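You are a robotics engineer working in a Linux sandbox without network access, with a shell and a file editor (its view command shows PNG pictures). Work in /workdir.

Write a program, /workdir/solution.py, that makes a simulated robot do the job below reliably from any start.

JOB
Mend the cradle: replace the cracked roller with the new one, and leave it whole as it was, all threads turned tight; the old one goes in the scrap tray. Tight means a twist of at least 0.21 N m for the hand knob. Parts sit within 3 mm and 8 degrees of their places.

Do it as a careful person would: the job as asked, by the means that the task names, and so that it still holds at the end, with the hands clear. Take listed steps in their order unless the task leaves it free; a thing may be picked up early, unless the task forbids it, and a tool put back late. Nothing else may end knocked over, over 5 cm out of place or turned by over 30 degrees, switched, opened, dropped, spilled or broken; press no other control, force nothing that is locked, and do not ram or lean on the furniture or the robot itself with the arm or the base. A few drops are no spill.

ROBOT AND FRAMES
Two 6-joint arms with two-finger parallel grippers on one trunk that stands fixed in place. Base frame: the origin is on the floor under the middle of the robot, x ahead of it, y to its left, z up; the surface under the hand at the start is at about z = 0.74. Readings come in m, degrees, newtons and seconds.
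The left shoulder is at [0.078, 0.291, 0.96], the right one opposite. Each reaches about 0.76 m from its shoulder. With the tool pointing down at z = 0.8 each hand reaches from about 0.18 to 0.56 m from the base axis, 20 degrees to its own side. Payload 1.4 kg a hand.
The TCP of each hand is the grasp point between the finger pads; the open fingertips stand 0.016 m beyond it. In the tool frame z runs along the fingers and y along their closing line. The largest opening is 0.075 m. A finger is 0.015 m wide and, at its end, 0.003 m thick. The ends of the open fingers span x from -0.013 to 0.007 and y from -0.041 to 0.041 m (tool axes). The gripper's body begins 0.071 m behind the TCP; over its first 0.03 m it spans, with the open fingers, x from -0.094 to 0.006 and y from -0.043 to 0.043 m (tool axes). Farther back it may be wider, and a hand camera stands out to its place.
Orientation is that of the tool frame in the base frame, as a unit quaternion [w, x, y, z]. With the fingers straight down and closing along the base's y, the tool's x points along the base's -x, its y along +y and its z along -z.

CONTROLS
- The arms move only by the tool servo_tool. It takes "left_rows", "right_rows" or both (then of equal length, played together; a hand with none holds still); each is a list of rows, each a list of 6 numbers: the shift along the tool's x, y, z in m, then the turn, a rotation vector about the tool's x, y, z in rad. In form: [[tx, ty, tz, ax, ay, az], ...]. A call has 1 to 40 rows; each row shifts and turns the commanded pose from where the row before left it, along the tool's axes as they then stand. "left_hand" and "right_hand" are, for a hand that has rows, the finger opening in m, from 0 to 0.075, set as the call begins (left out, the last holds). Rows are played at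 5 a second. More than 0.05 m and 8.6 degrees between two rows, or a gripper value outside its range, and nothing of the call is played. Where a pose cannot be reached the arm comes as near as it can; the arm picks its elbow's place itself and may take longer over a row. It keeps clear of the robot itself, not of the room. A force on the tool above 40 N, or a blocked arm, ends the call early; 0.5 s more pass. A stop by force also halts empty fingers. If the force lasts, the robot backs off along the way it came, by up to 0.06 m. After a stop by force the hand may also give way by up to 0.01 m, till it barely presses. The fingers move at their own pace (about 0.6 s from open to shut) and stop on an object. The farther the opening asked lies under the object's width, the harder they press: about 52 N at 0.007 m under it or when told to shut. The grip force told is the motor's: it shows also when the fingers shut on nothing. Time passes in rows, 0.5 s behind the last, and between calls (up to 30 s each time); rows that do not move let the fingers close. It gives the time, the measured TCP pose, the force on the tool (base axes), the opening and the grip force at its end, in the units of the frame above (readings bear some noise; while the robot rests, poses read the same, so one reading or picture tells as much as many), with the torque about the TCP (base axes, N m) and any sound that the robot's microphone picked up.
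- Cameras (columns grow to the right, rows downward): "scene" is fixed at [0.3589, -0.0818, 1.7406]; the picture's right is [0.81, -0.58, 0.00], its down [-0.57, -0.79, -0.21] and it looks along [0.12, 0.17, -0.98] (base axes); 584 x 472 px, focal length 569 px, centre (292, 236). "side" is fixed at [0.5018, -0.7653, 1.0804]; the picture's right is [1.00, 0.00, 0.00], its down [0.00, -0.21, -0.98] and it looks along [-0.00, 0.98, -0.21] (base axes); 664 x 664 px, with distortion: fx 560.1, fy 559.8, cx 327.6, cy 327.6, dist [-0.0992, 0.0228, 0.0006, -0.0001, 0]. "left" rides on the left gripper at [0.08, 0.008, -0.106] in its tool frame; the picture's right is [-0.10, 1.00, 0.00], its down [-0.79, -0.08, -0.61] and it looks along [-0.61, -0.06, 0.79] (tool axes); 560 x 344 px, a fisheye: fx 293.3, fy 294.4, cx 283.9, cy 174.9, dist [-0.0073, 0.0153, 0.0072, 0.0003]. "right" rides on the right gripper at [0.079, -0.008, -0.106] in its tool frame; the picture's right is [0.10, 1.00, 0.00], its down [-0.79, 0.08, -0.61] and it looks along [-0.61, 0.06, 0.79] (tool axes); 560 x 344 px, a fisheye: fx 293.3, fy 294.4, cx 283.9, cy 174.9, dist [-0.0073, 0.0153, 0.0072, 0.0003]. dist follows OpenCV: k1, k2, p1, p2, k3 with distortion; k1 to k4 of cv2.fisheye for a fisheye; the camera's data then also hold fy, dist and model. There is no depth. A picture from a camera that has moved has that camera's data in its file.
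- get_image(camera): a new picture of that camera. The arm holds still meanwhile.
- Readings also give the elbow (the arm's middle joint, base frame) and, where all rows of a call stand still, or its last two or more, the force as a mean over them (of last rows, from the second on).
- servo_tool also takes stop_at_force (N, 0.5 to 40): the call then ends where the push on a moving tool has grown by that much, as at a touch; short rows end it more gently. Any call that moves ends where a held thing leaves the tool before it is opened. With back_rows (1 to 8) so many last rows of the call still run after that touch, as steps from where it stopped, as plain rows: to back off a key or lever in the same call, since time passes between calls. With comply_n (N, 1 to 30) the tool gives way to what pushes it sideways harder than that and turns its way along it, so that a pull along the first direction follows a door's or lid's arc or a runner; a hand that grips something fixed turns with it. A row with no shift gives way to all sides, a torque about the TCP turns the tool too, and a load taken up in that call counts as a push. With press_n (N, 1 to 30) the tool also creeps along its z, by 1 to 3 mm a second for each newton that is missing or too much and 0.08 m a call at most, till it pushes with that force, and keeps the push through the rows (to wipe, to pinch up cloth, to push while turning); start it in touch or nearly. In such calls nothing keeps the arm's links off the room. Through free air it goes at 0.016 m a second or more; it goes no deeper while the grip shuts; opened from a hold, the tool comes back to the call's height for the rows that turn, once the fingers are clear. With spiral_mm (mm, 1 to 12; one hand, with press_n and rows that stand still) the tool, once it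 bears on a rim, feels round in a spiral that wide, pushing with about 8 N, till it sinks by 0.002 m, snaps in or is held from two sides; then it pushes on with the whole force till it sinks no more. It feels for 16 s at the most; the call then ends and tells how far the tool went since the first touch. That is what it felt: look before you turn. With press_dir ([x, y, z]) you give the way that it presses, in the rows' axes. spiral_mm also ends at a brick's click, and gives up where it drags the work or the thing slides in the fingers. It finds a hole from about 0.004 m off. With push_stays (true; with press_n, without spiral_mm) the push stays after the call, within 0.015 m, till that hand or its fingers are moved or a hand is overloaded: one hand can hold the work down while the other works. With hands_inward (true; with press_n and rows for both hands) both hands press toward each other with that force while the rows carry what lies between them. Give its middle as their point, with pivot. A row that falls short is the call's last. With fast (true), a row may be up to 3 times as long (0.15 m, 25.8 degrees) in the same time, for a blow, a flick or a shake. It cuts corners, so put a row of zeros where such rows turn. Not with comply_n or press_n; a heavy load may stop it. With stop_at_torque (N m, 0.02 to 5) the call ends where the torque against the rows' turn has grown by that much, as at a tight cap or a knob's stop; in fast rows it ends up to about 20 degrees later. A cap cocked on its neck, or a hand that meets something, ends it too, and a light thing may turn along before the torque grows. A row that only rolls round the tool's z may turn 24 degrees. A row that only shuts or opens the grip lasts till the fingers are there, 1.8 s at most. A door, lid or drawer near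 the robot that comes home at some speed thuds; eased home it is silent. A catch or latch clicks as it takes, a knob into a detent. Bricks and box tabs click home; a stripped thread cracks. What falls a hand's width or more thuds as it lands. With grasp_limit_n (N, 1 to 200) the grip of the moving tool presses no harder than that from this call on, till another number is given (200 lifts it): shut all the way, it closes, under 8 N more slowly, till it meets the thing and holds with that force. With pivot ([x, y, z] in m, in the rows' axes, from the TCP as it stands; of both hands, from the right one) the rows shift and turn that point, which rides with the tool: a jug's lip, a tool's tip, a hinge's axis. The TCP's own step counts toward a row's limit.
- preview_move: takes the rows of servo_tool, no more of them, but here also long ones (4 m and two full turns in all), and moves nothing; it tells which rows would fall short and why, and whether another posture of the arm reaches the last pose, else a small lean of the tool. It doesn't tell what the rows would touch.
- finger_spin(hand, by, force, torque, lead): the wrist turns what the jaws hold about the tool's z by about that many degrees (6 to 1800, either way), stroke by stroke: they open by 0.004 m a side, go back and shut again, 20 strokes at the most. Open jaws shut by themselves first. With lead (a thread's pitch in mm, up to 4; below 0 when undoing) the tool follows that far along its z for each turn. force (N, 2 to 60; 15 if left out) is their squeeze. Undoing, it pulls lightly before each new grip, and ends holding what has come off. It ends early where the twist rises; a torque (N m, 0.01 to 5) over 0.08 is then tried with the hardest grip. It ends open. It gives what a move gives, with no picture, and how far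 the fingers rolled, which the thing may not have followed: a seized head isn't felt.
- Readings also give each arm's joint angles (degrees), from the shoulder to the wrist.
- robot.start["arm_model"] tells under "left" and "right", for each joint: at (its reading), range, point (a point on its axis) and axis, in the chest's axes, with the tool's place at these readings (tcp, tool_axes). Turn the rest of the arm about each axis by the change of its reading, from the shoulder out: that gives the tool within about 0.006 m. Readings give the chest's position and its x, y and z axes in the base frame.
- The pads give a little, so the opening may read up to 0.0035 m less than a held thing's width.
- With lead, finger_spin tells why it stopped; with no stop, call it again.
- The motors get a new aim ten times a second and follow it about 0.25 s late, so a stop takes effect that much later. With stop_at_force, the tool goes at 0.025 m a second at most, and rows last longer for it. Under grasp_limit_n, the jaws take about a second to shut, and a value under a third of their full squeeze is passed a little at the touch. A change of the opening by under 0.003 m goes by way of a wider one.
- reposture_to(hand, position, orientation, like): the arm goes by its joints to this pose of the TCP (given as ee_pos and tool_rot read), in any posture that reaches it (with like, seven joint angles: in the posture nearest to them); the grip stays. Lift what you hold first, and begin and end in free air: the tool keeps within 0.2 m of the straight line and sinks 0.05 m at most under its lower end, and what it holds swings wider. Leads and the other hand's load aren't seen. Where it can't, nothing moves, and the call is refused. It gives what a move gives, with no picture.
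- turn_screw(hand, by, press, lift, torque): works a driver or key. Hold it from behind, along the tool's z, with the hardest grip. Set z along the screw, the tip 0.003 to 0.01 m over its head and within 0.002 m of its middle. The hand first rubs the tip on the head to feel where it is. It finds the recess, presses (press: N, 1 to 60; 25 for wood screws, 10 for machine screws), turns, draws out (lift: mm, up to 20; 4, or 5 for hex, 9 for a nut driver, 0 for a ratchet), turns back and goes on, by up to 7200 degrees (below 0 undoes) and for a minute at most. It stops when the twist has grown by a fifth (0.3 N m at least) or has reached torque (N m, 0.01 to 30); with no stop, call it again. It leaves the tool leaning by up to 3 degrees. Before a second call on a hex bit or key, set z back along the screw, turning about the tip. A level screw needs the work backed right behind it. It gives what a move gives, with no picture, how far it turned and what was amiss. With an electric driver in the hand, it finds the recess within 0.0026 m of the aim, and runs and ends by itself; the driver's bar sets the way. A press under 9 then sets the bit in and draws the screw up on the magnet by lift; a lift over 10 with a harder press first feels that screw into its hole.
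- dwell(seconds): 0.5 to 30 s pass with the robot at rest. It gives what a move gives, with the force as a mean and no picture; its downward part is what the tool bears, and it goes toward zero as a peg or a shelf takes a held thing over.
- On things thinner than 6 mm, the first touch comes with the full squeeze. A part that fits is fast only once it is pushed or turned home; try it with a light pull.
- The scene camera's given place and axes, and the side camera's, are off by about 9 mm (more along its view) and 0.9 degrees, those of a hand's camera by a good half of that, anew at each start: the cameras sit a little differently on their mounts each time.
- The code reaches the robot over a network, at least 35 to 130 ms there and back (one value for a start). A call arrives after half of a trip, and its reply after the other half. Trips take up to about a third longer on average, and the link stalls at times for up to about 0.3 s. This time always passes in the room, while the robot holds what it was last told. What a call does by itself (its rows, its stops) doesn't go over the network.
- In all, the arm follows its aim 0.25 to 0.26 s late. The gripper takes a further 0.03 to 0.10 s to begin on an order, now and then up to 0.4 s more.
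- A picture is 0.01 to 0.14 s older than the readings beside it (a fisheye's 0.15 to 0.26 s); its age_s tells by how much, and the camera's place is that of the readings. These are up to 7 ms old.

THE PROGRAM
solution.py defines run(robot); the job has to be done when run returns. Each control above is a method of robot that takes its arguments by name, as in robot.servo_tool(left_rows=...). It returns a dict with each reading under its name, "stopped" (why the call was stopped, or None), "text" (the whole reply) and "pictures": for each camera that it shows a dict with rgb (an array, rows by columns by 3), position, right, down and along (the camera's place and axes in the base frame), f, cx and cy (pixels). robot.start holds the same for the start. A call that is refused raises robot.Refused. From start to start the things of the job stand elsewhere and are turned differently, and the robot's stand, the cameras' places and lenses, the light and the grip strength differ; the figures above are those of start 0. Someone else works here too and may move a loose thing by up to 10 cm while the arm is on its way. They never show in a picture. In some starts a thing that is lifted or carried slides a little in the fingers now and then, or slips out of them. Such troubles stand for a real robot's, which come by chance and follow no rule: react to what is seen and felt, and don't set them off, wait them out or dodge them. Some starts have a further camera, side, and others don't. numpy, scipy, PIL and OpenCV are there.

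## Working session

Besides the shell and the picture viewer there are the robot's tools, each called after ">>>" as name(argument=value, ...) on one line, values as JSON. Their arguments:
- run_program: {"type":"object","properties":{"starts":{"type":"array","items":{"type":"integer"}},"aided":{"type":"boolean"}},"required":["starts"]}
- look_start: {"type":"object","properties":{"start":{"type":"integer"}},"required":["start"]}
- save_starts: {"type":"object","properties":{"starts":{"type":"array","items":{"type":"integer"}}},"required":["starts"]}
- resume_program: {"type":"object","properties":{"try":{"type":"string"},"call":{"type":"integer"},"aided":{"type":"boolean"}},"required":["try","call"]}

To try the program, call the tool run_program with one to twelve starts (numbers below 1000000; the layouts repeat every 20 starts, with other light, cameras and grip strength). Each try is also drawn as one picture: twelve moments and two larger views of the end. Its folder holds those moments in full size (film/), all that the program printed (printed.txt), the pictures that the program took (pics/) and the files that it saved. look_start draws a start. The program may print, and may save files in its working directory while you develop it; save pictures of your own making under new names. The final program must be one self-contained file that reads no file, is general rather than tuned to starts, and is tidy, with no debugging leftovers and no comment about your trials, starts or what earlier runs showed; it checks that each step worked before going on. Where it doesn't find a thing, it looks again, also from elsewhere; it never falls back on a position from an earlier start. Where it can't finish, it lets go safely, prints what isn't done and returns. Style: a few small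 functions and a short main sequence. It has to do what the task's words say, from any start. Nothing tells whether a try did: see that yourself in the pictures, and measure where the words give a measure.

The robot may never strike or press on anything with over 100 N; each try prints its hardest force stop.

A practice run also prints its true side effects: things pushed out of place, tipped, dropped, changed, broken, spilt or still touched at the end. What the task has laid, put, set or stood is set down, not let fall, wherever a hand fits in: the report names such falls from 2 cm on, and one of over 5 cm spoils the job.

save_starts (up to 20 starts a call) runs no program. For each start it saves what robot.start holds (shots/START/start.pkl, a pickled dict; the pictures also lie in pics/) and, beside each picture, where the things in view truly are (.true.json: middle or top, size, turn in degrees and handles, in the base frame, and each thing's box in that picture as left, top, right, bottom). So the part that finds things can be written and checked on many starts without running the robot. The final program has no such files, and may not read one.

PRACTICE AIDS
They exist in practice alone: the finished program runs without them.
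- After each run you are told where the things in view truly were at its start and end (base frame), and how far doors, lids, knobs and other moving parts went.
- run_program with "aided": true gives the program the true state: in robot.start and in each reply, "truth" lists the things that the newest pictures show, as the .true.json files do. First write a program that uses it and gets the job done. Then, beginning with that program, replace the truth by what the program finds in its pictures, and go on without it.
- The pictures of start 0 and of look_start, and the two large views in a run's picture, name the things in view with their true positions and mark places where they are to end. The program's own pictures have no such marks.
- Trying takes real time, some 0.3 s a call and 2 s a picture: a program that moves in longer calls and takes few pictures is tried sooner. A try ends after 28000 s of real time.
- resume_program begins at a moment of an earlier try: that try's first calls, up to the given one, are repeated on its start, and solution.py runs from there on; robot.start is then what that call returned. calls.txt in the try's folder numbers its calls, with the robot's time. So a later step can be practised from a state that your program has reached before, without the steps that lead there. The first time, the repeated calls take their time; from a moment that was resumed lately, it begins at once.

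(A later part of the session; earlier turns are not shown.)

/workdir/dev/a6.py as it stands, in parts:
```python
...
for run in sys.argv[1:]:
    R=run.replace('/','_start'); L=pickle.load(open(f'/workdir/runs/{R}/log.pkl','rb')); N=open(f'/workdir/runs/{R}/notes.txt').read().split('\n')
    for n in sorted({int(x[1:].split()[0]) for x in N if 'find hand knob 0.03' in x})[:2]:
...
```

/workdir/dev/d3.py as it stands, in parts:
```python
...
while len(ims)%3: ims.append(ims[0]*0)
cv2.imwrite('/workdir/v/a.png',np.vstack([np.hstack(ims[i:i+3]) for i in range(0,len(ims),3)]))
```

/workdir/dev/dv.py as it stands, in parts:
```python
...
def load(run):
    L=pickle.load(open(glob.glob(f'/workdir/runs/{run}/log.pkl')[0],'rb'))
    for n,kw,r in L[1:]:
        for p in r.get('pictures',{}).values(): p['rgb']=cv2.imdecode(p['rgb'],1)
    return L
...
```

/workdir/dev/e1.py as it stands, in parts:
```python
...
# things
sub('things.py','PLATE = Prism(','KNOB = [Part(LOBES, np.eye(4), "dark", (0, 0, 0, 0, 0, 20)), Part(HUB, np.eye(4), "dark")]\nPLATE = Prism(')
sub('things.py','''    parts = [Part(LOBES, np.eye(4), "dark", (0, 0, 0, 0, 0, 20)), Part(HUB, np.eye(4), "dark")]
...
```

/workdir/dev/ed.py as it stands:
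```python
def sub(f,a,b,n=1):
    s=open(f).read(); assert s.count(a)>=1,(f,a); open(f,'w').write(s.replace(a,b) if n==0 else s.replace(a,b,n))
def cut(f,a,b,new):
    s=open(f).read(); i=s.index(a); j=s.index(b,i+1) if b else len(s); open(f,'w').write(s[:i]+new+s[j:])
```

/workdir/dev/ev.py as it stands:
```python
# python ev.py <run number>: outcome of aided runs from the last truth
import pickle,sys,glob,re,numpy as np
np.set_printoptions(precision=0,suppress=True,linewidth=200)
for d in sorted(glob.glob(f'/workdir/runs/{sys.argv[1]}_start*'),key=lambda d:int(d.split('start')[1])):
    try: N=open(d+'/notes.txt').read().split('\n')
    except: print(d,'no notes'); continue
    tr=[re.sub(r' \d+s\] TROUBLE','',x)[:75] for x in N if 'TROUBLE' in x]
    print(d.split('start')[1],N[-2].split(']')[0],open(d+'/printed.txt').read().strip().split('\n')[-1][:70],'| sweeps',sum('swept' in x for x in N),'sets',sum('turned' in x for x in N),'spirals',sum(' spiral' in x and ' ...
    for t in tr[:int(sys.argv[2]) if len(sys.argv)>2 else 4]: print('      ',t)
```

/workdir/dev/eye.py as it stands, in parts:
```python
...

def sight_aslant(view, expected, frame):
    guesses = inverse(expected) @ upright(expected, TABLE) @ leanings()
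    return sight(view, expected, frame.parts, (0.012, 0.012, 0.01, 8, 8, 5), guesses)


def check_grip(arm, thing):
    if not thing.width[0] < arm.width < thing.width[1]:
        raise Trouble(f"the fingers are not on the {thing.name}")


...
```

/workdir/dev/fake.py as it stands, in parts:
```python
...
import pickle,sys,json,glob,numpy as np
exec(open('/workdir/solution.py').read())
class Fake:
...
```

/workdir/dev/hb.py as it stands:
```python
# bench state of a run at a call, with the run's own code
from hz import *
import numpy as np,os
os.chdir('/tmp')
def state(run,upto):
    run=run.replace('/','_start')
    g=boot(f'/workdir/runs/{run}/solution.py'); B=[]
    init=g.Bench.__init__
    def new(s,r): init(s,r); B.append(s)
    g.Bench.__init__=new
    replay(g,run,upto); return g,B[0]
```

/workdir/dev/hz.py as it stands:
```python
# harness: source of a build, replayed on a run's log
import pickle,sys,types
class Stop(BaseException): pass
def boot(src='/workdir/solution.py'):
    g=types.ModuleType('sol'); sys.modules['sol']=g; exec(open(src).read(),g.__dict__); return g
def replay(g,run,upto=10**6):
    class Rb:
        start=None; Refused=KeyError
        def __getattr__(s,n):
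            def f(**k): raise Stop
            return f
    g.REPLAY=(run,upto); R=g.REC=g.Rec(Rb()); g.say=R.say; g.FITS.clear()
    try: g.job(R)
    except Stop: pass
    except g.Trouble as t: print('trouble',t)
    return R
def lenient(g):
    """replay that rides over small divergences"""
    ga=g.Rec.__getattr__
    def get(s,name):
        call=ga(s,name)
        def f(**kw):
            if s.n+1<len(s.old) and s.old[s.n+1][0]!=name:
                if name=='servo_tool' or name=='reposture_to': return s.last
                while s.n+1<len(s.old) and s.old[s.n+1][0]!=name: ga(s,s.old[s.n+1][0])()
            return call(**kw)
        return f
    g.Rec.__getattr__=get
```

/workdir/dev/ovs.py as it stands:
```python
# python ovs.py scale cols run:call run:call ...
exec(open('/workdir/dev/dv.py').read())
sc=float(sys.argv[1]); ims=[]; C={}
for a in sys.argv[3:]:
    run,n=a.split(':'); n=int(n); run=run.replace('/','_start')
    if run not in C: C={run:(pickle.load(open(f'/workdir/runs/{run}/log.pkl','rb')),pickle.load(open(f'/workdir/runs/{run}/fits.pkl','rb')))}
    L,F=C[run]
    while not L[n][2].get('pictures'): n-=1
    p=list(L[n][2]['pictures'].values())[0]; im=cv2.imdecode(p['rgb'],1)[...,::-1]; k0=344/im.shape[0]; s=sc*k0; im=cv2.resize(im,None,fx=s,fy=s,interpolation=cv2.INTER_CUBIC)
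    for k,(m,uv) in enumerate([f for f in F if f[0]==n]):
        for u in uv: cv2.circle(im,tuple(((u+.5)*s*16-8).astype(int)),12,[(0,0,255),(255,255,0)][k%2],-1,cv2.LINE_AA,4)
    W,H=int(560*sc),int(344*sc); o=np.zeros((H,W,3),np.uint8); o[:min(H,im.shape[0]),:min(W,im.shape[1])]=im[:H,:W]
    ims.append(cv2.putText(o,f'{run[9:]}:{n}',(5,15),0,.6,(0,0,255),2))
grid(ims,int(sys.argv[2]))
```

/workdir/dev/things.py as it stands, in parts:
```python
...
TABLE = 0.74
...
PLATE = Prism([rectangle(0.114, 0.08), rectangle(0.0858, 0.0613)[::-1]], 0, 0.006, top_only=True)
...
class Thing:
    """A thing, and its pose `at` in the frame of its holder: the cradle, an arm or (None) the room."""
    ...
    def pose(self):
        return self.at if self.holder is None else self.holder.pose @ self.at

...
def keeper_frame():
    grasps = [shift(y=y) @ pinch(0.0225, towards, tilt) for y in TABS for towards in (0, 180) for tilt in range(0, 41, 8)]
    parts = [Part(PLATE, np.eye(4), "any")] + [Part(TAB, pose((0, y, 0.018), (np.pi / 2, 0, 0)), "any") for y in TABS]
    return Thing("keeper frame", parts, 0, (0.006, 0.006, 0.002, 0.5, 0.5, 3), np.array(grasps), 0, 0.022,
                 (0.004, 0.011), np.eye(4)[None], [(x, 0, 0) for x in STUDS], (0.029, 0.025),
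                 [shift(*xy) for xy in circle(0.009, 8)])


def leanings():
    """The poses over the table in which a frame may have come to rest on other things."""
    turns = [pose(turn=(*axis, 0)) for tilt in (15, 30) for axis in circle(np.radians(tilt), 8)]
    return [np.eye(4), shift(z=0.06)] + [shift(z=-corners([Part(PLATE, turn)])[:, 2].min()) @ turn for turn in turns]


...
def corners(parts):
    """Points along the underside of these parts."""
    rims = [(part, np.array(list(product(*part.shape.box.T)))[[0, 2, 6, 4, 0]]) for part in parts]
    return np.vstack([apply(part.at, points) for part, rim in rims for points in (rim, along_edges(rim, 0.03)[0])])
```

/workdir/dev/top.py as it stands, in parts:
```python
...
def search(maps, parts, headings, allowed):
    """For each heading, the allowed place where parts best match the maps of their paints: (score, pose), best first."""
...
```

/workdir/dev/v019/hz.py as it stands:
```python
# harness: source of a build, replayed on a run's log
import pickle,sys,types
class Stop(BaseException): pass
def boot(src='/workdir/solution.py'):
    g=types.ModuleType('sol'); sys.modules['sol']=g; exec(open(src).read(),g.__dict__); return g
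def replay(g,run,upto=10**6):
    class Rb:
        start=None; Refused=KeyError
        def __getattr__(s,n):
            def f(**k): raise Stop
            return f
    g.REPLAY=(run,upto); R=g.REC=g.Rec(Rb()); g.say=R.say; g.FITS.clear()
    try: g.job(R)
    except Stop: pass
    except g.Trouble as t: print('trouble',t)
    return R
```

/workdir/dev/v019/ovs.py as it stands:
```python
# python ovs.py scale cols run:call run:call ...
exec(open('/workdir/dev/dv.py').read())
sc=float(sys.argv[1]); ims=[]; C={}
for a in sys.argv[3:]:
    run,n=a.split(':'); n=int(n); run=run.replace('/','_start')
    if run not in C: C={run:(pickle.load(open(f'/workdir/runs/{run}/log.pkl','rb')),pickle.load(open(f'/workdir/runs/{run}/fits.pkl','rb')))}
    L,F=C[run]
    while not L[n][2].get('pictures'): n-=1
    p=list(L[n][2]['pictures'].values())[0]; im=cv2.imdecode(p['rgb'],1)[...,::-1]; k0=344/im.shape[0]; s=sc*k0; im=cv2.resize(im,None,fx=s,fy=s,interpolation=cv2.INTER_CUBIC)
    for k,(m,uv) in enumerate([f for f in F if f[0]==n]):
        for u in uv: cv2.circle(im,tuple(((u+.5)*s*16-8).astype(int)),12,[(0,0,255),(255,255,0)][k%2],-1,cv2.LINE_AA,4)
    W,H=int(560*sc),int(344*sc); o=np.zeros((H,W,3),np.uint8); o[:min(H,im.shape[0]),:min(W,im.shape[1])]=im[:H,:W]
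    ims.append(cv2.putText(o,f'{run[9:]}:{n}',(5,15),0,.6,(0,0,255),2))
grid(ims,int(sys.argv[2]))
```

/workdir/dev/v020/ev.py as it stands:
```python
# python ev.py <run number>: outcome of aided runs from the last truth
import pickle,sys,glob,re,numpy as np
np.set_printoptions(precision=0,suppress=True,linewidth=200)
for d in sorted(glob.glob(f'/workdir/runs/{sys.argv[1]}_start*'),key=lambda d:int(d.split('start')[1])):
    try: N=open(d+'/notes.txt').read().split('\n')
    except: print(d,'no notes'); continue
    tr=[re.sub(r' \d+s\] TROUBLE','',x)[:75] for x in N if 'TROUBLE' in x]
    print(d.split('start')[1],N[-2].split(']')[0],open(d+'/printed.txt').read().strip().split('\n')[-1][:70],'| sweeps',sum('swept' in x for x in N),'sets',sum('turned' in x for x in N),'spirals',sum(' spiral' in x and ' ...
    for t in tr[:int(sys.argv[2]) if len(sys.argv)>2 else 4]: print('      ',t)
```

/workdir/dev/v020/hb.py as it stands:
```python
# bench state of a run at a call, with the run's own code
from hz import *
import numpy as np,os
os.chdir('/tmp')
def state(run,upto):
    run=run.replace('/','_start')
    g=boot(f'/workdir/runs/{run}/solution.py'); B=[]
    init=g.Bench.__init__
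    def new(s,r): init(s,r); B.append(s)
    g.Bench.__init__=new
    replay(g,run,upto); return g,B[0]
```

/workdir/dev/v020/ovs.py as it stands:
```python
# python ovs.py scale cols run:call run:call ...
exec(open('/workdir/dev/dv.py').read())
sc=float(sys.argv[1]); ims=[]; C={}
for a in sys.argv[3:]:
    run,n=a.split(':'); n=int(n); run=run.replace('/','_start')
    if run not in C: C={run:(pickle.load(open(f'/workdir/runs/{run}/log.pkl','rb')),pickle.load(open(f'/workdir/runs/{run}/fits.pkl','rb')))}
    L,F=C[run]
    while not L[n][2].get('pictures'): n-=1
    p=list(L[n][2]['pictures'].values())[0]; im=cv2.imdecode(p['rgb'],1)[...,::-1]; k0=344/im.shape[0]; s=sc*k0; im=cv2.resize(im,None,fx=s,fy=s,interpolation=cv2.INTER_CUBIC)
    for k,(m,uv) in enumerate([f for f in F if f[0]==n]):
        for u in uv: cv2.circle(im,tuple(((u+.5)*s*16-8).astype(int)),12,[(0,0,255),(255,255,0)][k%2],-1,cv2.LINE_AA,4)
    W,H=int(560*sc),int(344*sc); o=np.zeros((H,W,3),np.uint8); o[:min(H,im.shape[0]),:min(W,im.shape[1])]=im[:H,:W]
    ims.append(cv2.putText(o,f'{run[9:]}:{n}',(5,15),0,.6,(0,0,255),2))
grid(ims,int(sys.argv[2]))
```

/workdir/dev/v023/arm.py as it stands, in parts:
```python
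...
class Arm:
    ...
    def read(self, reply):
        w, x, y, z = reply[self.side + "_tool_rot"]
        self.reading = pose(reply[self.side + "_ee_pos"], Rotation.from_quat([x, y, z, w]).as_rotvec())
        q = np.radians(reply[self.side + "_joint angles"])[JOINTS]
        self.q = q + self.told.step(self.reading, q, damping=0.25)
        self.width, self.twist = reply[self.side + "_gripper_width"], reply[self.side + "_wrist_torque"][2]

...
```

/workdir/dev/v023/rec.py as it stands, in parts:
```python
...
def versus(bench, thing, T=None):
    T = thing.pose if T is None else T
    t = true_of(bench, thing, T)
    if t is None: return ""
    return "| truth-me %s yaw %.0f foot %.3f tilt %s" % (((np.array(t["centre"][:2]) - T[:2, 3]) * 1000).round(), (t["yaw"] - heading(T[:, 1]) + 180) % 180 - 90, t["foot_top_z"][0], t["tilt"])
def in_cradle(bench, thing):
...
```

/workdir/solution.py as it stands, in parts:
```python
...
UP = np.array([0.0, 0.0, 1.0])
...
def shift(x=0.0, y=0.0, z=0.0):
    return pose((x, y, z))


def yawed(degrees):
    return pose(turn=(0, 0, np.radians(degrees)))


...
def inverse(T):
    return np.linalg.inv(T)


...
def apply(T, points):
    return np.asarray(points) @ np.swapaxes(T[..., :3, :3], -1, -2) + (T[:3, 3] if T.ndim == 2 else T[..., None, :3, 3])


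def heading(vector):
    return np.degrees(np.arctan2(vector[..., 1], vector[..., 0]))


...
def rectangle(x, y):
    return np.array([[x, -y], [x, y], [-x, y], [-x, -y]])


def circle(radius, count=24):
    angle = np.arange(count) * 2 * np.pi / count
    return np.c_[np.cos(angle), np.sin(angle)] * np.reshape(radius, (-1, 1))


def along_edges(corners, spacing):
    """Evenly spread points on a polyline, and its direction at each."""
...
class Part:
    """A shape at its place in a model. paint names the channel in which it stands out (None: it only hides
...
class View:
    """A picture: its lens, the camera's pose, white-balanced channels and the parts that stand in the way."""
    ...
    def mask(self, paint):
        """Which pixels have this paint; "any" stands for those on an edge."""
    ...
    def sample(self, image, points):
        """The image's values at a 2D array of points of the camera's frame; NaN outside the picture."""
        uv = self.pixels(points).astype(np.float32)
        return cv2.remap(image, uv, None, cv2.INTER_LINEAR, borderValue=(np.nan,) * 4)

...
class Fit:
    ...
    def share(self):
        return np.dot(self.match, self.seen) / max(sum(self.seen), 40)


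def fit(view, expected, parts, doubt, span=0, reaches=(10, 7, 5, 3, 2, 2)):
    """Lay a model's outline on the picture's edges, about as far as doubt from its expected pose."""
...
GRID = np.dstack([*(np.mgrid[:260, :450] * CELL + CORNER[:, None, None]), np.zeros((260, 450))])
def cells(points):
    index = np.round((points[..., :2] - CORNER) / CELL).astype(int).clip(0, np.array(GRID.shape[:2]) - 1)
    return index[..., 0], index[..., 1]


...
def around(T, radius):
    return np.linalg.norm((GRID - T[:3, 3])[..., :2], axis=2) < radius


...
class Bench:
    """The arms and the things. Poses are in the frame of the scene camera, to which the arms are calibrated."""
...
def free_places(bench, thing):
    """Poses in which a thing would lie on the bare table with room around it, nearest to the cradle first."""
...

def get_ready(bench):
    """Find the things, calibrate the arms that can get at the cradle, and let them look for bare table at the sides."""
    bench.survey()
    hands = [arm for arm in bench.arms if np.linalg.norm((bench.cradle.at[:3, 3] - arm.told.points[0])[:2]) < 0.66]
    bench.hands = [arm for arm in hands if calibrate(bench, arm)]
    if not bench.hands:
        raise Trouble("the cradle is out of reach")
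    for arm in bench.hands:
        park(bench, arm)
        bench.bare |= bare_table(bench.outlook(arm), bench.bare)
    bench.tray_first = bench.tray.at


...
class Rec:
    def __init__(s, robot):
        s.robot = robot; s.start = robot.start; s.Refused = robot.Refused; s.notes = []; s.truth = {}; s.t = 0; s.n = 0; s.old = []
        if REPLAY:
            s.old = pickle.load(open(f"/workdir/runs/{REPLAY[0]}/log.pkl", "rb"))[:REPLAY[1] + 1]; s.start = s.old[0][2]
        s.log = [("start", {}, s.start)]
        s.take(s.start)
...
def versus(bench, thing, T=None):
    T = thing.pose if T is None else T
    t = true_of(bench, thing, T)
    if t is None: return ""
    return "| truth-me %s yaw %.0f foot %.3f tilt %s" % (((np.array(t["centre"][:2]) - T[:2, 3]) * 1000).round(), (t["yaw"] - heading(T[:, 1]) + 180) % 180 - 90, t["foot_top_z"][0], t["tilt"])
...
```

>>> run_program(starts=[22,202,216,215,37,46], aided=true)

```text
start 22: the program ran to its end; ended at 1132 s after 590 calls; force stops 0; side effects: none; picture: runs/026_start22/film.png
truly, at the start (base frame, m): roller cradle middle [0.443, -0.042, 0.775], turned -1.0 degrees; roller middle [0.387, -0.041, 0.782], turned -1.0 degrees; roller middle [0.742, -0.207, 0.767], turned -145.0 degrees; roller middle [0.499, -0.043, 0.782], turned -1.0 degrees; keeper frame middle [0.443, -0.042, 0.807], turned -1.0 degrees; hand knob middle [0.341, -0.04, 0.806], turned -1.0 degrees; hand knob middle [0.545, -0.044, 0.806], turned -1.0 degrees; cracked roller middle [0.443, -0.042, 0.782], turned -1.0 degrees; turn scrap top [0.301, 0.195, 0.744], turned -51.0 degrees; scrap tray middle [0.301, 0.195, 0.757], turned -51.0 degrees; roller leaflet middle [0.674, 0.199, 0.873], turned -34.0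 degrees
truly, at the end (base frame, m): roller cradle middle [0.443, -0.042, 0.775], turned -1.0 degrees; roller middle [0.388, -0.041, 0.782], turned -1.0 degrees; roller middle [0.742, -0.207, 0.767], turned -145.0 degrees; roller middle [0.5, -0.043, 0.782], turned -1.0 degrees; keeper frame middle [0.616, -0.033, 0.789], turned 5.0 degrees; hand knob middle [0.461, -0.201, 0.748], turned -113.0 degrees; hand knob middle [0.623, -0.167, 0.748], turned -19.0 degrees; cracked roller middle [0.443, -0.042, 0.782], turned -1.0 degrees; turn scrap top [0.301, 0.195, 0.744], turned -51.0 degrees
Trouble: the left arm stopped in row 9 (left hand): the held thing left the tool; the commanded pose is now the measured one
Trouble: the keeper frame is not where it was
Trouble: the keeper frame is not where it was

start 202: the program ran to its end; ended at 150 s after 89 calls; force stops 0; side effects: none; picture: runs/026_start202/film.png
truly, at the start (base frame, m): roller cradle middle [0.443, -0.042, 0.775], turned -1.0 degrees; roller middle [0.387, -0.041, 0.782], turned -1.0 degrees; roller middle [0.742, -0.207, 0.767], turned -145.0 degrees; roller middle [0.499, -0.043, 0.782], turned -1.0 degrees; keeper frame middle [0.443, -0.042, 0.807], turned -1.0 degrees; hand knob middle [0.341, -0.04, 0.806], turned -1.0 degrees; hand knob middle [0.545, -0.044, 0.806], turned -1.0 degrees; cracked roller middle [0.443, -0.042, 0.782], turned -1.0 degrees; turn scrap top [0.301, 0.195, 0.744], turned -51.0 degrees; scrap tray middle [0.301, 0.195, 0.757], turned -51.0 degrees; roller leaflet middle [0.674, 0.199, 0.873], turned -34.0 degrees
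truly, at the end (base frame, m): roller cradle middle [0.443, -0.042, 0.775], turned -1.0 degrees; roller middle [0.387, -0.041, 0.782], turned -1.0 degrees; roller middle [0.742, -0.207, 0.767], turned -145.0 degrees; roller middle [0.499, -0.043, 0.782], turned -1.0 degrees; keeper frame middle [0.443, -0.042, 0.807], turned -1.0 degrees; hand knob middle [0.341, -0.04, 0.806], turned -1.0 degrees; hand knob middle [0.545, -0.044, 0.806], turned -1.0 degrees; cracked roller middle [0.443, -0.042, 0.782], turned -1.0 degrees; turn scrap top [0.301, 0.195, 0.744], turned -51.0 degrees
Trouble: no hand can put the keeper frame aside
Trouble: no hand can put the keeper frame aside
Trouble: no hand can put the keeper frame aside
Trouble: no hand can put the keeper frame aside
Trouble: no hand can put the keeper frame aside

start 216: the program ran to its end; ended at 84 s after 49 calls; force stops 0; side effects: none; picture: runs/026_start216/film.png
truly, at the start (base frame, m): roller cradle middle [0.433, -0.389, 0.775], turned -145.0 degrees; roller middle [0.479, -0.357, 0.782], turned -145.0 degrees; roller middle [0.486, -0.611, 0.764], turned -82.0 degrees; roller middle [0.387, -0.421, 0.782], turned -145.0 degrees; keeper frame middle [0.433, -0.389, 0.807], turned -145.0 degrees; hand knob middle [0.517, -0.331, 0.806], turned -145.0 degrees; hand knob middle [0.349, -0.447, 0.806], turned -145.0 degrees; cracked roller middle [0.433, -0.389, 0.782], turned -145.0 degrees; turn scrap top [0.43, -0.109, 0.744], turned -111.0 degrees; scrap tray middle [0.43, -0.109, 0.757], turned -111.0 degrees; roller leaflet middle [0.703, -0.501, 0.873], turned -86.0 degrees; spares tray middle [0.461, -0.791, 0.746], turned -90.0 degrees
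truly, at the end (base frame, m): roller cradle middle [0.433, -0.389, 0.775], turned -145.0 degrees; roller middle [0.479, -0.357, 0.782], turned -145.0 degrees; roller middle [0.486, -0.611, 0.764], turned -82.0 degrees; roller middle [0.387, -0.421, 0.782], turned -145.0 degrees; keeper frame middle [0.433, -0.389, 0.807], turned -145.0 degrees; hand knob middle [0.517, -0.331, 0.806], turned -145.0 degrees; hand knob middle [0.349, -0.447, 0.806], turned -145.0 degrees; cracked roller middle [0.433, -0.389, 0.782], turned -145.0 degrees; turn scrap top [0.43, -0.109, 0.744], turned -111.0 degrees
Trouble: no hand can put the keeper frame aside
Trouble: no hand can put the keeper frame aside
Trouble: no hand can put the keeper frame aside
Trouble: no hand can put the keeper frame aside
Trouble: no hand can put the keeper frame aside

start 215: the program ran to its end; ended at 841 s after 476 calls; force stops 0; side effects: none; picture: runs/026_start215/film.png
truly, at the start (base frame, m): roller cradle middle [0.438, -0.057, 0.775], turned -60.0 degrees; roller middle [0.41, -0.008, 0.782], turned -60.0 degrees; roller middle [0.56, -0.209, 0.767], turned -65.0 degrees; roller middle [0.466, -0.106, 0.782], turned -60.0 degrees; keeper frame middle [0.438, -0.057, 0.807], turned -60.0 degrees; hand knob middle [0.388, 0.032, 0.806], turned -60.0 degrees; hand knob middle [0.488, -0.146, 0.806], turned -60.0 degrees; cracked roller middle [0.438, -0.057, 0.782], turned -60.0 degrees; turn scrap top [0.331, 0.179, 0.744], turned -31.0 degrees; scrap tray middle [0.331, 0.179, 0.757], turned -31.0 degrees; spares tray middle [0.636, -0.158, 0.746], turned -52.0 degrees; roller leaflet middle [0.642, 0.236, 0.873], turned -39.0 degrees
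truly, at the end (base frame, m): roller cradle middle [0.438, -0.057, 0.775], turned -60.0 degrees; roller middle [0.411, -0.009, 0.782], turned -60.0 degrees; roller middle [0.56, -0.209, 0.767], turned -65.0 degrees; roller middle [0.466, -0.106, 0.782], turned -60.0 degrees; keeper frame middle [0.403, 0.076, 0.806], turned -70.0 degrees; hand knob middle [0.533, 0.107, 0.748], turned 127.0 degrees; hand knob middle [0.252, 0.008, 0.748], turned 82.0 degrees; cracked roller middle [0.438, -0.057, 0.782], turned -60.0 degrees; turn scrap top [0.331, 0.179, 0.744], turned -31.0 degrees
Trouble: the fingers are not on the keeper frame
Trouble: the hand knob is not where it was

start 37: the program ran to its end; ended at 1375 s after 716 calls; force stops 0; side effects: none; picture: runs/026_start37/film.png
truly, at the start (base frame, m): roller cradle middle [0.491, -0.075, 0.775], turned -39.0 degrees; roller middle [0.448, -0.039, 0.782], turned -39.0 degrees; roller middle [0.611, -0.22, 0.764], turned -51.0 degrees; roller middle [0.534, -0.111, 0.782], turned -39.0 degrees; keeper frame middle [0.491, -0.075, 0.807], turned -39.0 degrees; hand knob middle [0.412, -0.01, 0.806], turned -39.0 degrees; hand knob middle [0.57, -0.14, 0.806], turned -39.0 degrees; cracked roller middle [0.491, -0.075, 0.782], turned -39.0 degrees; turn scrap top [0.193, 0.196, 0.744], turned -74.0 degrees; scrap tray middle [0.193, 0.196, 0.757], turned -74.0 degrees; spares tray middle [0.693, -0.252, 0.746], turned -57.0 degrees; roller leaflet middle [0.664, 0.197, 0.873], turned -44.0 degrees
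truly, at the end (base frame, m): roller cradle middle [0.491, -0.075, 0.775], turned -40.0 degrees; roller middle [0.448, -0.04, 0.782], turned -40.0 degrees; roller middle [0.611, -0.22, 0.764], turned -51.0 degrees; roller middle [0.534, -0.11, 0.782], turned -40.0 degrees; keeper frame middle [0.4, 0.462, 0.755], turned 45.0 degrees; hand knob middle [0.357, 0.039, 0.748], turned 143.0 degrees; hand knob middle [0.497, -0.259, 0.748], turned -119.0 degrees; cracked roller middle [0.491, -0.075, 0.782], turned -40.0 degrees; turn scrap top [0.193, 0.196, 0.744], turned -74.0 degrees; scrap tray middle [0.193, 0.196, 0.757], turned -74.0 degrees
Trouble: something is in the way of the left hand

start 46: the program ran to its end; ended at 857 s after 506 calls; force stops 0; side effects: none; picture: runs/026_start46/film.png
truly, at the start (base frame, m): roller cradle middle [0.428, -0.221, 0.775], turned -72.0 degrees; roller middle [0.41, -0.168, 0.782], turned -72.0 degrees; roller middle [0.329, -0.448, 0.764], turned 102.0 degrees; roller middle [0.445, -0.274, 0.782], turned -72.0 degrees; keeper frame middle [0.428, -0.221, 0.807], turned -72.0 degrees; hand knob middle [0.396, -0.124, 0.806], turned -72.0 degrees; hand knob middle [0.459, -0.318, 0.806], turned -72.0 degrees; cracked roller middle [0.428, -0.221, 0.782], turned -72.0 degrees; turn scrap top [0.307, 0.029, 0.744], turned -112.0 degrees; scrap tray middle [0.307, 0.029, 0.757], turned -112.0 degrees; spares tray middle [0.376, -0.648, 0.746], turned -103.0 degrees; roller leaflet middle [0.683, -0.301, 0.873], turned -87.0 degrees
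truly, at the end (base frame, m): roller cradle middle [0.428, -0.221, 0.775], turned -72.0 degrees; roller middle [0.41, -0.167, 0.782], turned -72.0 degrees; roller middle [0.329, -0.448, 0.764], turned 102.0 degrees; roller middle [0.445, -0.273, 0.782], turned -72.0 degrees; keeper frame middle [0.32, -0.277, 0.79], turned -72.0 degrees; hand knob middle [0.27, -0.103, 0.748], turned 94.0 degrees; hand knob middle [0.488, -0.441, 0.748], turned 23.0 degrees; cracked roller middle [0.428, -0.22, 0.782], turned -72.0 degrees; turn scrap top [0.307, 0.029, 0.744], turned -112.0 degrees; spares tray middle [0.376, -0.648, 0.746], turned -103.0 degrees
Trouble: something is in the way of the left hand
Trouble: something is in the way of the right hand
```

```bash
cd /workdir/dev; python ev.py 026 6
```

```text
22 [588 1126s Trouble: the keeper frame is not where it was | sweeps 0 sets 0 spirals 0 hovers 0
       [431 the left arm stopped in row 9 (left hand): the held thing left the too
       [568 the keeper frame is not where it was
       [585 the keeper frame is not where it was
37 [714 1370s Trouble: something is in the way of the left hand | sweeps 0 sets 0 spirals 0 hovers 0
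       [652 something is in the way of the left hand
46 [504 850s Trouble: something is in the way of the right hand | sweeps 0 sets 0 spirals 0 hovers 0
       [474 something is in the way of the left hand
       [501 something is in the way of the right hand
202 [89 143s Trouble: no hand can put the keeper frame aside | sweeps 0 sets 0 spirals 0 hovers 0
       [85 no hand can put the keeper frame aside
       [86 no hand can put the keeper frame aside
       [87 no hand can put the keeper frame aside
       [88 no hand can put the keeper frame aside
       [89 no hand can put the keeper frame aside
215 [476 841s Trouble: the hand knob is not where it was | sweeps 0 sets 0 spirals 0 hovers 0
       [454 the fingers are not on the keeper frame
       [472 the hand knob is not where it was
216 [49 76s Trouble: no hand can put the keeper frame aside | sweeps 0 sets 0 spirals 0 hovers 0
       [45 no hand can put the keeper frame aside
       [46 no hand can put the keeper frame aside
       [47 no hand can put the keeper frame aside
       [48 no hand can put the keeper frame aside
       [49 no hand can put the keeper frame aside
```

```bash
cd /workdir/dev; cat > d7.py <<'E'
from hb import *
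import cv2,sys,pickle
ims=[]
for run in sys.argv[1:]:
    L=pickle.load(open('/workdir/runs/'+run.replace('/','_start')+'/log.pkl','rb'))
    n=int([x for x in open('/workdir/runs/'+run.replace('/','_start')+'/notes.txt') if 'STEP' in x and 'get_ready' not in x][0].split()[0][1:])
    g=boot('/workdir/solution.py' if os.environ.get('NEW') else '/workdir/runs/'+run.replace('/','_start')+'/solution.py'); B=[]; V=[]
    bt=g.bare_table
    def spy(view,table): r=bt(view,table); V.append((view,r)); return r
    g.bare_table=spy
    init=g.Bench.__init__
    def new(s,r): init(s,r); B.append(s)
    g.Bench.__init__=new; g.lay_out=lambda b:(_ for _ in ()).throw(Stop())
    replay(g,run.replace('/','_start'),n); b=B[0]
    row=[]
    for v,r in V[:3]:
        im=np.nan_to_num(v.sample(v.rgb*170,g.apply(g.inverse(v.pose),g.GRID+g.TABLE*g.UP)),nan=90)[...,::-1].clip(0,255).astype(np.uint8).copy()
        im[r]=im[r]*[1,1,.6]
        if not row:
            im[b.bare&~r]=(0,140,140)
            pl,c=g.free_places(b,b.frame)
            if len(pl): im[g.cells(pl[:,:3,3])]=(0,0,255)
        row.append(im[::-1,::-1][40:260,:450])
    while len(row)<3: row.append(row[0]*0)
    ims.append(np.hstack(row))
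cv2.imwrite('/workdir/v/a.png',np.vstack(ims))
E
python d7.py 026/202 026/216 026/22 026/215
```

```text
(no output)
```

View /workdir/v/a.png

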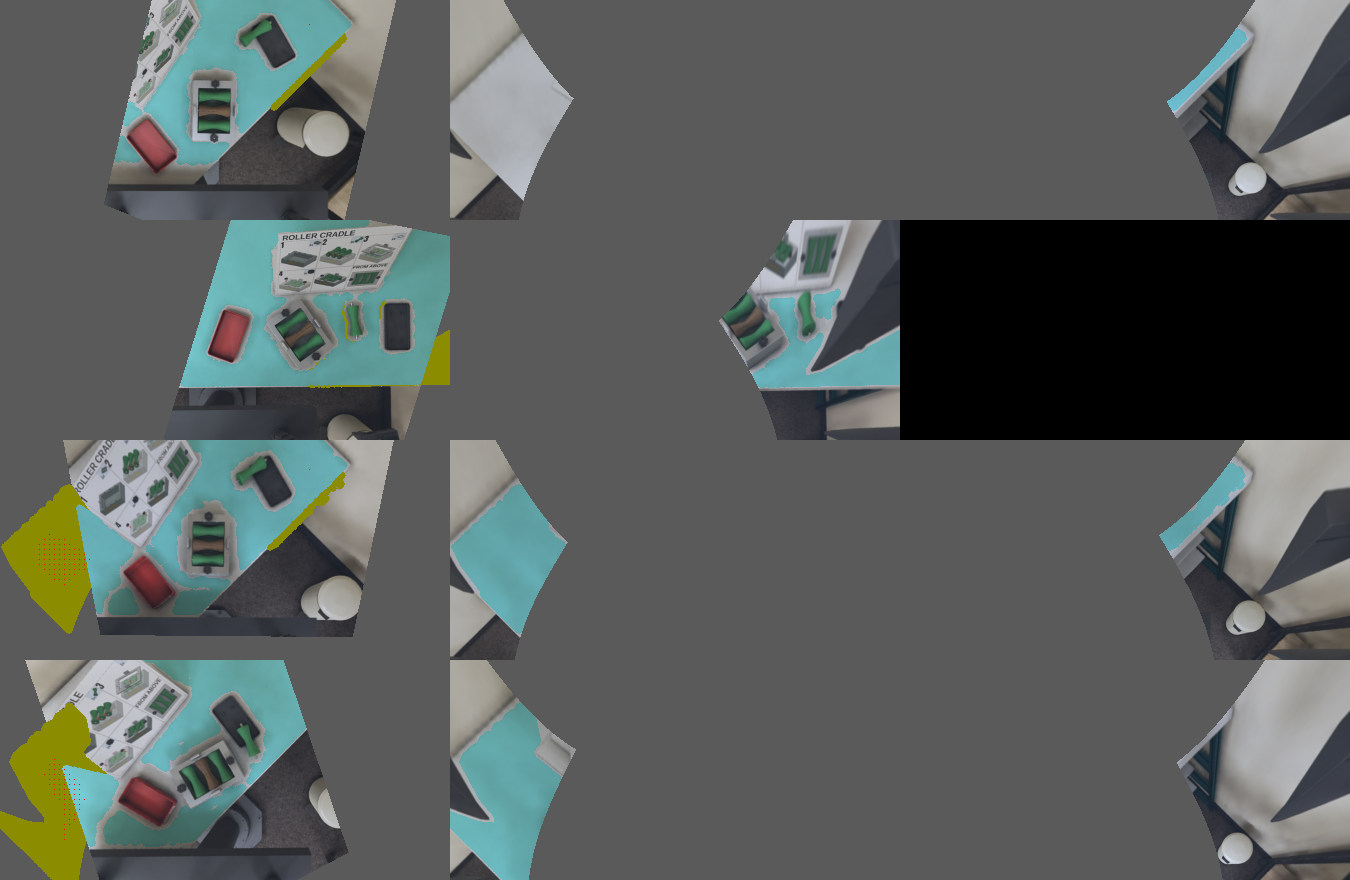

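```bash
cd /workdir/dev; for s in 22 37 46 215; do echo "== $s"; awk '/dropped/{p=1} p' /workdir/runs/026_start$s/notes.txt | grep -E "dropped|TROUBLE|keeper frame|width" | grep -v -E "plan|laid|hand keeper|take " | sed -e 's/ [0-9]*s\] */] /' -e 's/  */ /g' -e 's/keeper frame/F/' -e 's/truth-me//'| cut -c1-100 | head -${N:-22}; done
```

```text
== 22
[511] dropped 0.1311 0.0012448992316154174 21.863087021096597 |  [44. 15.] yaw -13 foot 0.740 tilt 1
[516] find F 0.03 0.00
[516] find F 0.4 0.94 z -20 |  [ 310. -236.] yaw -34 foot 0.740 tilt 17
[522] find F 0.4 0.86 z 53 |  [-17. 6.] yaw -82 foot 0.740 tilt 17
[531] find F 0.4 0.77 z -0 |  [-108. 234.] yaw -26 foot 0.740 tilt 17
[540] find F 0.4 0.77 z 59 |  [58. 9.] yaw -81 foot 0.740 tilt 17
[549] find F 0.4 0.77 z 4 |  [-20. 2.] yaw -82 foot 0.740 tilt 17
[554] find F 0.4 0.97 z 67 |  [ 314. -267.] yaw -36 foot 0.740 tilt 17
[562] look F 0.58 367 [ 1.22 -15.33 -60.58 43.21 -4.81 4.26]
[568] look F 0.38 335 [ -7.44 -12.1 -9.15 -7.34 -2.42 -1.39]
[568] TROUBLE the F is not where it was
[574] find F 0.03 1.02 z -21 |  [ 310. -236.] yaw -34 foot 0.740 tilt 17
[580] look F 0.52 357 [ 7.1 3.19 12.46 7.56 14.82 -1.04]
[585] look F 0.42 323 [-5.6 -8.15 10.29 7.57 -3.78 3.15]
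[585] TROUBLE the F is not where it was
== 37
[492] dropped 0.1311 0.009956129112200576 -4.081295608317113 |  [-9. 22.] yaw 5 foot 0.740 tilt 20
[496] find F 0.03 1.12 z 16 |  [2. 1.] yaw -1 foot 0.740 tilt 20
[503] look F 0.87 302 [-5.57 -2.98 21.88 -0.24 -1.01 -0.12]
[508] look F 0.84 332 [ 1.21 -0.32 -1.49 -0.03 0.57 -0.27]
[513] look F 0.83 346 [-1.32 0.61 -0.09 0.16 -0.08 0.09]
[515] width 0.0073 |  [7. 4.] yaw -1 foot 0.740 tilt 20
[540] look F 0.84 355 [-1.26 -0.46 -1.8 0.63 0.81 0.1 ]
[545] look F 0.87 431 [ 0.55 -1.08 -1.27 0.16 0.26 -0.24]
[550] look F 0.88 370 [ 0.81 -0.35 0.11 -0.28 -0.07 0.17]
[552] width 0.0078 |  [18. 1.] yaw -0 foot 0.740 tilt 0
[565] dropped 0.1596 -0.04040631442354065 -14.202594659944356 |  [ 9. 11.] yaw -2 foot 0.740 tilt 17
[569] find F 0.03 1.15 z 24 |  [5. 5.] yaw -0 foot 0.740 tilt 17
[574] look F 0.86 311 [-5.31 1.34 7.75 1.14 -0.13 -0.31]
[579] look F 0.80 338 [-0.02 -0.47 -0.7 -0.26 -0.08 0.08]
[585] look F 0.86 329 [-0.12 -0.05 0.06 -0.01 0.04 0.08]
[587] width 0.0078 |  [10. 4.] yaw -0 foot 0.740 tilt 17
[610] look F 0.89 335 [-1.13 0.82 -4.12 0.48 0.63 -0.22]
[615] look F 0.82 407 [ 2.84 2.25 -0.76 0.28 0.04 0.45]
[619] look F 0.85 370 [-0.19 -0.04 0.47 0.28 -0.01 0.21]
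[621] width 0.008 |  [17. -4.] yaw -1 foot 0.740 tilt 0
[634] dropped 0.0342 0.005286638273692082 7.03588221873396 |  [-38. -5.] yaw -5 foot 0.740 tilt 20
[638] find F 0.03 1.11 z 33 |  [-22. 14.] yaw -3 foot 0.740 tilt 20
== 46
[454] dropped -0.011553811190772062 0.09199999999999998 10.88423129913776 |  [-28. -20.] yaw -10 foo
[458] find F 0.03 0.00
[458] find F 0.4 1.07 z 79 |  [-89. -67.] yaw 4 foot 0.740 tilt 27
[464] look F 0.64 157 [ 2.12 -1.98 -37.46 -9.86 -5.27 2.9 ]
[473] look F 0.90 48 [ 3.94 2.79 -16.27 26.92 -2.39 -1.6 ]
[474] TROUBLE something is in the way of the left hand
[481] find F 0.03 1.05 z 78 |  [-90. -66.] yaw 4 foot 0.740 tilt 27
[486] look F 0.73 163 [ 2.17 -13.86 -43.59 22.41 -1.61 2.53]
[490] find F 0.03 1.05 z 78 |  [-90. -66.] yaw 4 foot 0.740 tilt 27
[495] look F 0.74 150 [ 2.92 -13.85 -44.63 22.11 -1.86 2.54]
[500] look F 0.50 180 [ 3.75 24.03 16.63 -23.77 36.54 5.04]
[501] TROUBLE something is in the way of the right hand
== 215
[432] dropped 0.1311 -0.040658793296915546 -8.198412388006165 |  [ 12. -13.] yaw -0 foot 0.773 tilt 
[436] find F 0.03 0.00
[436] find F 0.4 1.07 z 66 |  [-0. 20.] yaw 0 foot 0.773 tilt 8
[442] look F 0.63 351 [ -0.71 6.17 -12.15 -0.91 -0.57 -0.05]
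[448] look F 0.65 317 [-1.33 -2.11 -0.06 -0.04 0.03 0.21]
[452] look F 0.68 293 [-0.49 -0.7 0.07 -0.13 -0.03 -0.13]
[454] width 0.0 |  [ 2. 17.] yaw 0 foot 0.773 tilt 8
[454] TROUBLE the fingers are not on the F
[462] find F 0.03 1.07 z 66 |  [-0. 20.] yaw 0 foot 0.773 tilt 8
[467] look F 0.62 340 [ -1.28 5.75 -12.25 -1.09 -0.49 -0.12]
[472] TROUBLE the hand knob is not where it was
```

```bash
cd /workdir/dev; python ovs.py 0.8 3 026/22:516 026/22:522 026/22:562 026/46:458 026/46:464 026/215:442 026/215:452 026/215:472 026/37:649
```

```text
(no output)
```

View /workdir/v/a.png

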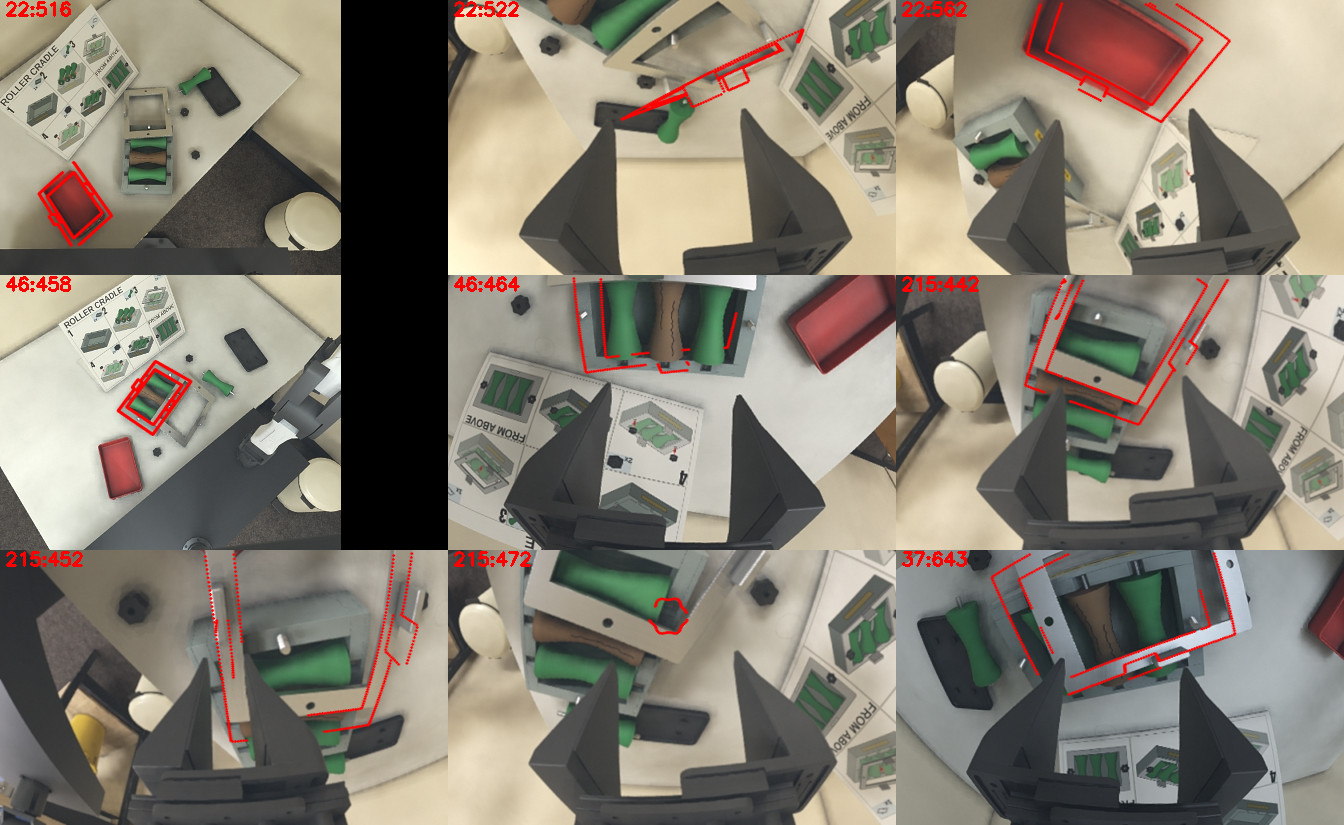

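```bash
cd /workdir/dev; python - <<'E'
import glob,re
n=0
for d in sorted(glob.glob('/workdir/runs/01[3-9]_start*')+glob.glob('/workdir/runs/02[01346]_start*')):
    try: N=open(d+'/notes.txt').read().split('\n')
    except: continue
    n+=sum(' take ' in x for x in N)
    for i,x in enumerate(N):
        if 'TROUBLE' in x and 'held thing' in x:
            j=max(k for k in range(i) if ' take ' in N[k] or 'STEP' in N[k]); w=[k for k in range(j,i) if 'width' in N[k] or 'pull' in N[k]]
            t=lambda s:int(re.search(r' (\d+)s\]',s).group(1))
            st=[y for y in N[:i] if 'STEP' in y][-1].split()[-1]
            print(d[14:].replace('_start','/'),st,N[j].split('] ')[1][5:14],t(x)-t(N[w[-1]]) if w else '','s',re.search(r'row \d+',x).group(0),N[i-3].split('] ')[1].split()[0],end=' | ')
print(n)
E
```

```text
016/0 lay_new_roller_ready new rolle 3 s row 9 land | 016/11 scrap_old_roller cracked r 6 s row 9 width | 016/3 lay_new_roller_ready new rolle 7 s row 5 risen | 016/8 screw_on hand knob 148 s row 5 land | 016/8 screw_on screw_on  s row 8 land | 020/11 scrap_old_roller scrap_old 3 s row 5 STOP | 020/15 scrap_old_roller cracked r 10 s row 9 land | 020/3 put_back new rolle 10 s row 10 travel | 020/3 start_thread hand knob 11 s row 13 travel | 020/6 scrap_old_roller cracked r 6 s row 7 risen | 021/3 scrap_old_roller cracked r 5 s row 3 risen | 021/6 unscrew unscrew 13 s row 7 arrived | 023/34 put_back keeper fr 16 s row 13 travel | 026/22 clear_away keeper fr 5 s row 9 risen | 351
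```

```bash
cd /workdir/dev; python - <<'E'
from ed import *
cut('eye.py',"def sight_aslant(","def check_grip(",'''def sight_aslant(view, frame):
    """Search a picture for a fallen frame, in all the ways that it may lean: its rims are edges, its face is plain."""
    pixel = np.linalg.norm((frame.at - view.pose)[:3, 3]) / view.focal[0]
    edge = np.clip(1 - ndimage.distance_transform_edt(~view.mask("any")) * pixel / 0.004, 0, 1).astype(np.float32)
    rims = np.array([along_edges(np.pad(rectangle(*half)[[0, 1, 2, 3, 0]] / half, ((0, 0), (0, 1))), 0.3)[0] * [*half, 0] + 0.006 * UP
                     for half in ((0.114, 0.08), (0.1, 0.0707), (0.0858, 0.0613))])
    shifts, tries = GRID[::2, ::2][around(frame.at, 0.11)[::2, ::2]] + TABLE * UP, []
    for angle, lean in product(heading(frame.at[:, 0]) + np.arange(-30, 31, 5), leanings()):
        points = apply(inverse(view.pose), apply(yawed(angle) @ lean, rims.reshape(-1, 3)) + shifts[:, None])
        scores = np.nan_to_num(view.sample(edge, points), nan=0.4).reshape(len(shifts), 3, -1).mean(2) @ [1, -1, 1]
        tries.append((scores.max(), shift(*shifts[np.argmax(scores)]) @ yawed(angle) @ lean))
    return max((fit(view, T, frame.parts, (0.008, 0.008, 0.008, 6, 6, 4), reaches=np.array([7, 5, 4, 3, 2, 2]))
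                for _, T in sorted(tries, key=lambda each: -each[0])[:30]), key=lambda found: found.share() - 40 / (sum(found.seen) + 1))


''')
sub('things.py',"for tilt in (15, 30) for axis","for tilt in (17, 28) for axis")
sub('things.py',"""    return [np.eye(4), shift(z=0.06)] + [shift(z=-corners([Part(PLATE, turn)])[:, 2].min()) @ turn for turn in turns]""",
"""    return [np.eye(4), shift(z=0.058), *(shift(z=0.07) @ pose(turn=(*axis, 0)) for axis in circle(0.17, 4)),
            *(shift(z=-corners([Part(PLATE, turn)])[:, 2].min()) @ turn for turn in turns)]""")
E
./mk.sh; cat > d8.py <<'E'
from hz import *
import numpy as np,os,time,cv2
os.chdir('/tmp'); new=boot(); np.set_printoptions(precision=2,suppress=True)
from hb import state
ims=[]
for run,calls in (('22',(516,522,531,562)),('46',(458,464)),('215',(436,442)),('37',(496,503,638,643))):
    g=boot(f'/workdir/runs/026_start{run}/solution.py'); sa=g.sight_aslant; drops=[]
    lose=g.Thing.lose
    def l(s): lose(s); drops.append(s.at.copy())
    g.Thing.lose=l; B=[]; init=g.Bench.__init__
    def ni(s,r): init(s,r); B.append(s)
    g.Bench.__init__=ni; done=set()
    def spy(view,expected,frame):
        n=g.REC.n
        if n in calls and n not in done:
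            done.add(n); t=time.time(); f=new.keeper_frame(); f.at=drops[-1]
            v=new.View.__new__(new.View); v.__dict__=view.__dict__
            F=new.sight_aslant(v,f)
            print(run,n,'%.0fs share %.2f seen %d'%(time.time()-t,F.share(),sum(F.seen)),'tilt %.0f z %.0f'%(np.degrees(np.arccos(F.pose[2,2])),F.pose[2,3]*1000-740),g.versus(B[0],frame,F.pose@new.shift(z=.015)),flush=True)
        return sa(view,expected,frame)
    g.sight_aslant=spy; replay(g,f'026_start{run}',max(calls)+1)
E
timeout 570 python d8.py 2>&1 | grep -v ^Trouble
```

```text
22 516 2s share 0.74 seen 486 tilt 15 z 24 | truth-me [-5. -2.] yaw 1 foot 0.740 tilt 17
Traceback (most recent call last):
  File "/workdir/dev/d8.py", line 21, in <module>
    g.sight_aslant=spy; replay(g,f'026_start{run}',max(calls)+1)
                        ~~~~~~^^^^^^^^^^^^^^^^^^^^^^^^^^^^^^^^^^
  File "/workdir/dev/hz.py", line 13, in replay
    try: g.job(R)
         ~~~~~^^^
  File "<string>", line 1739, in job
  File "<string>", line 1671, in attempt
  File "<string>", line 1726, in again
  File "<string>", line 1005, in survey
  File "<string>", line 1269, in inspect
  File "<string>", line 1191, in travel
  File "<string>", line 210, in command
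  File "<string>", line 1760, in call
AssertionError: replay differs at 519: servo_tool reposture_to
```

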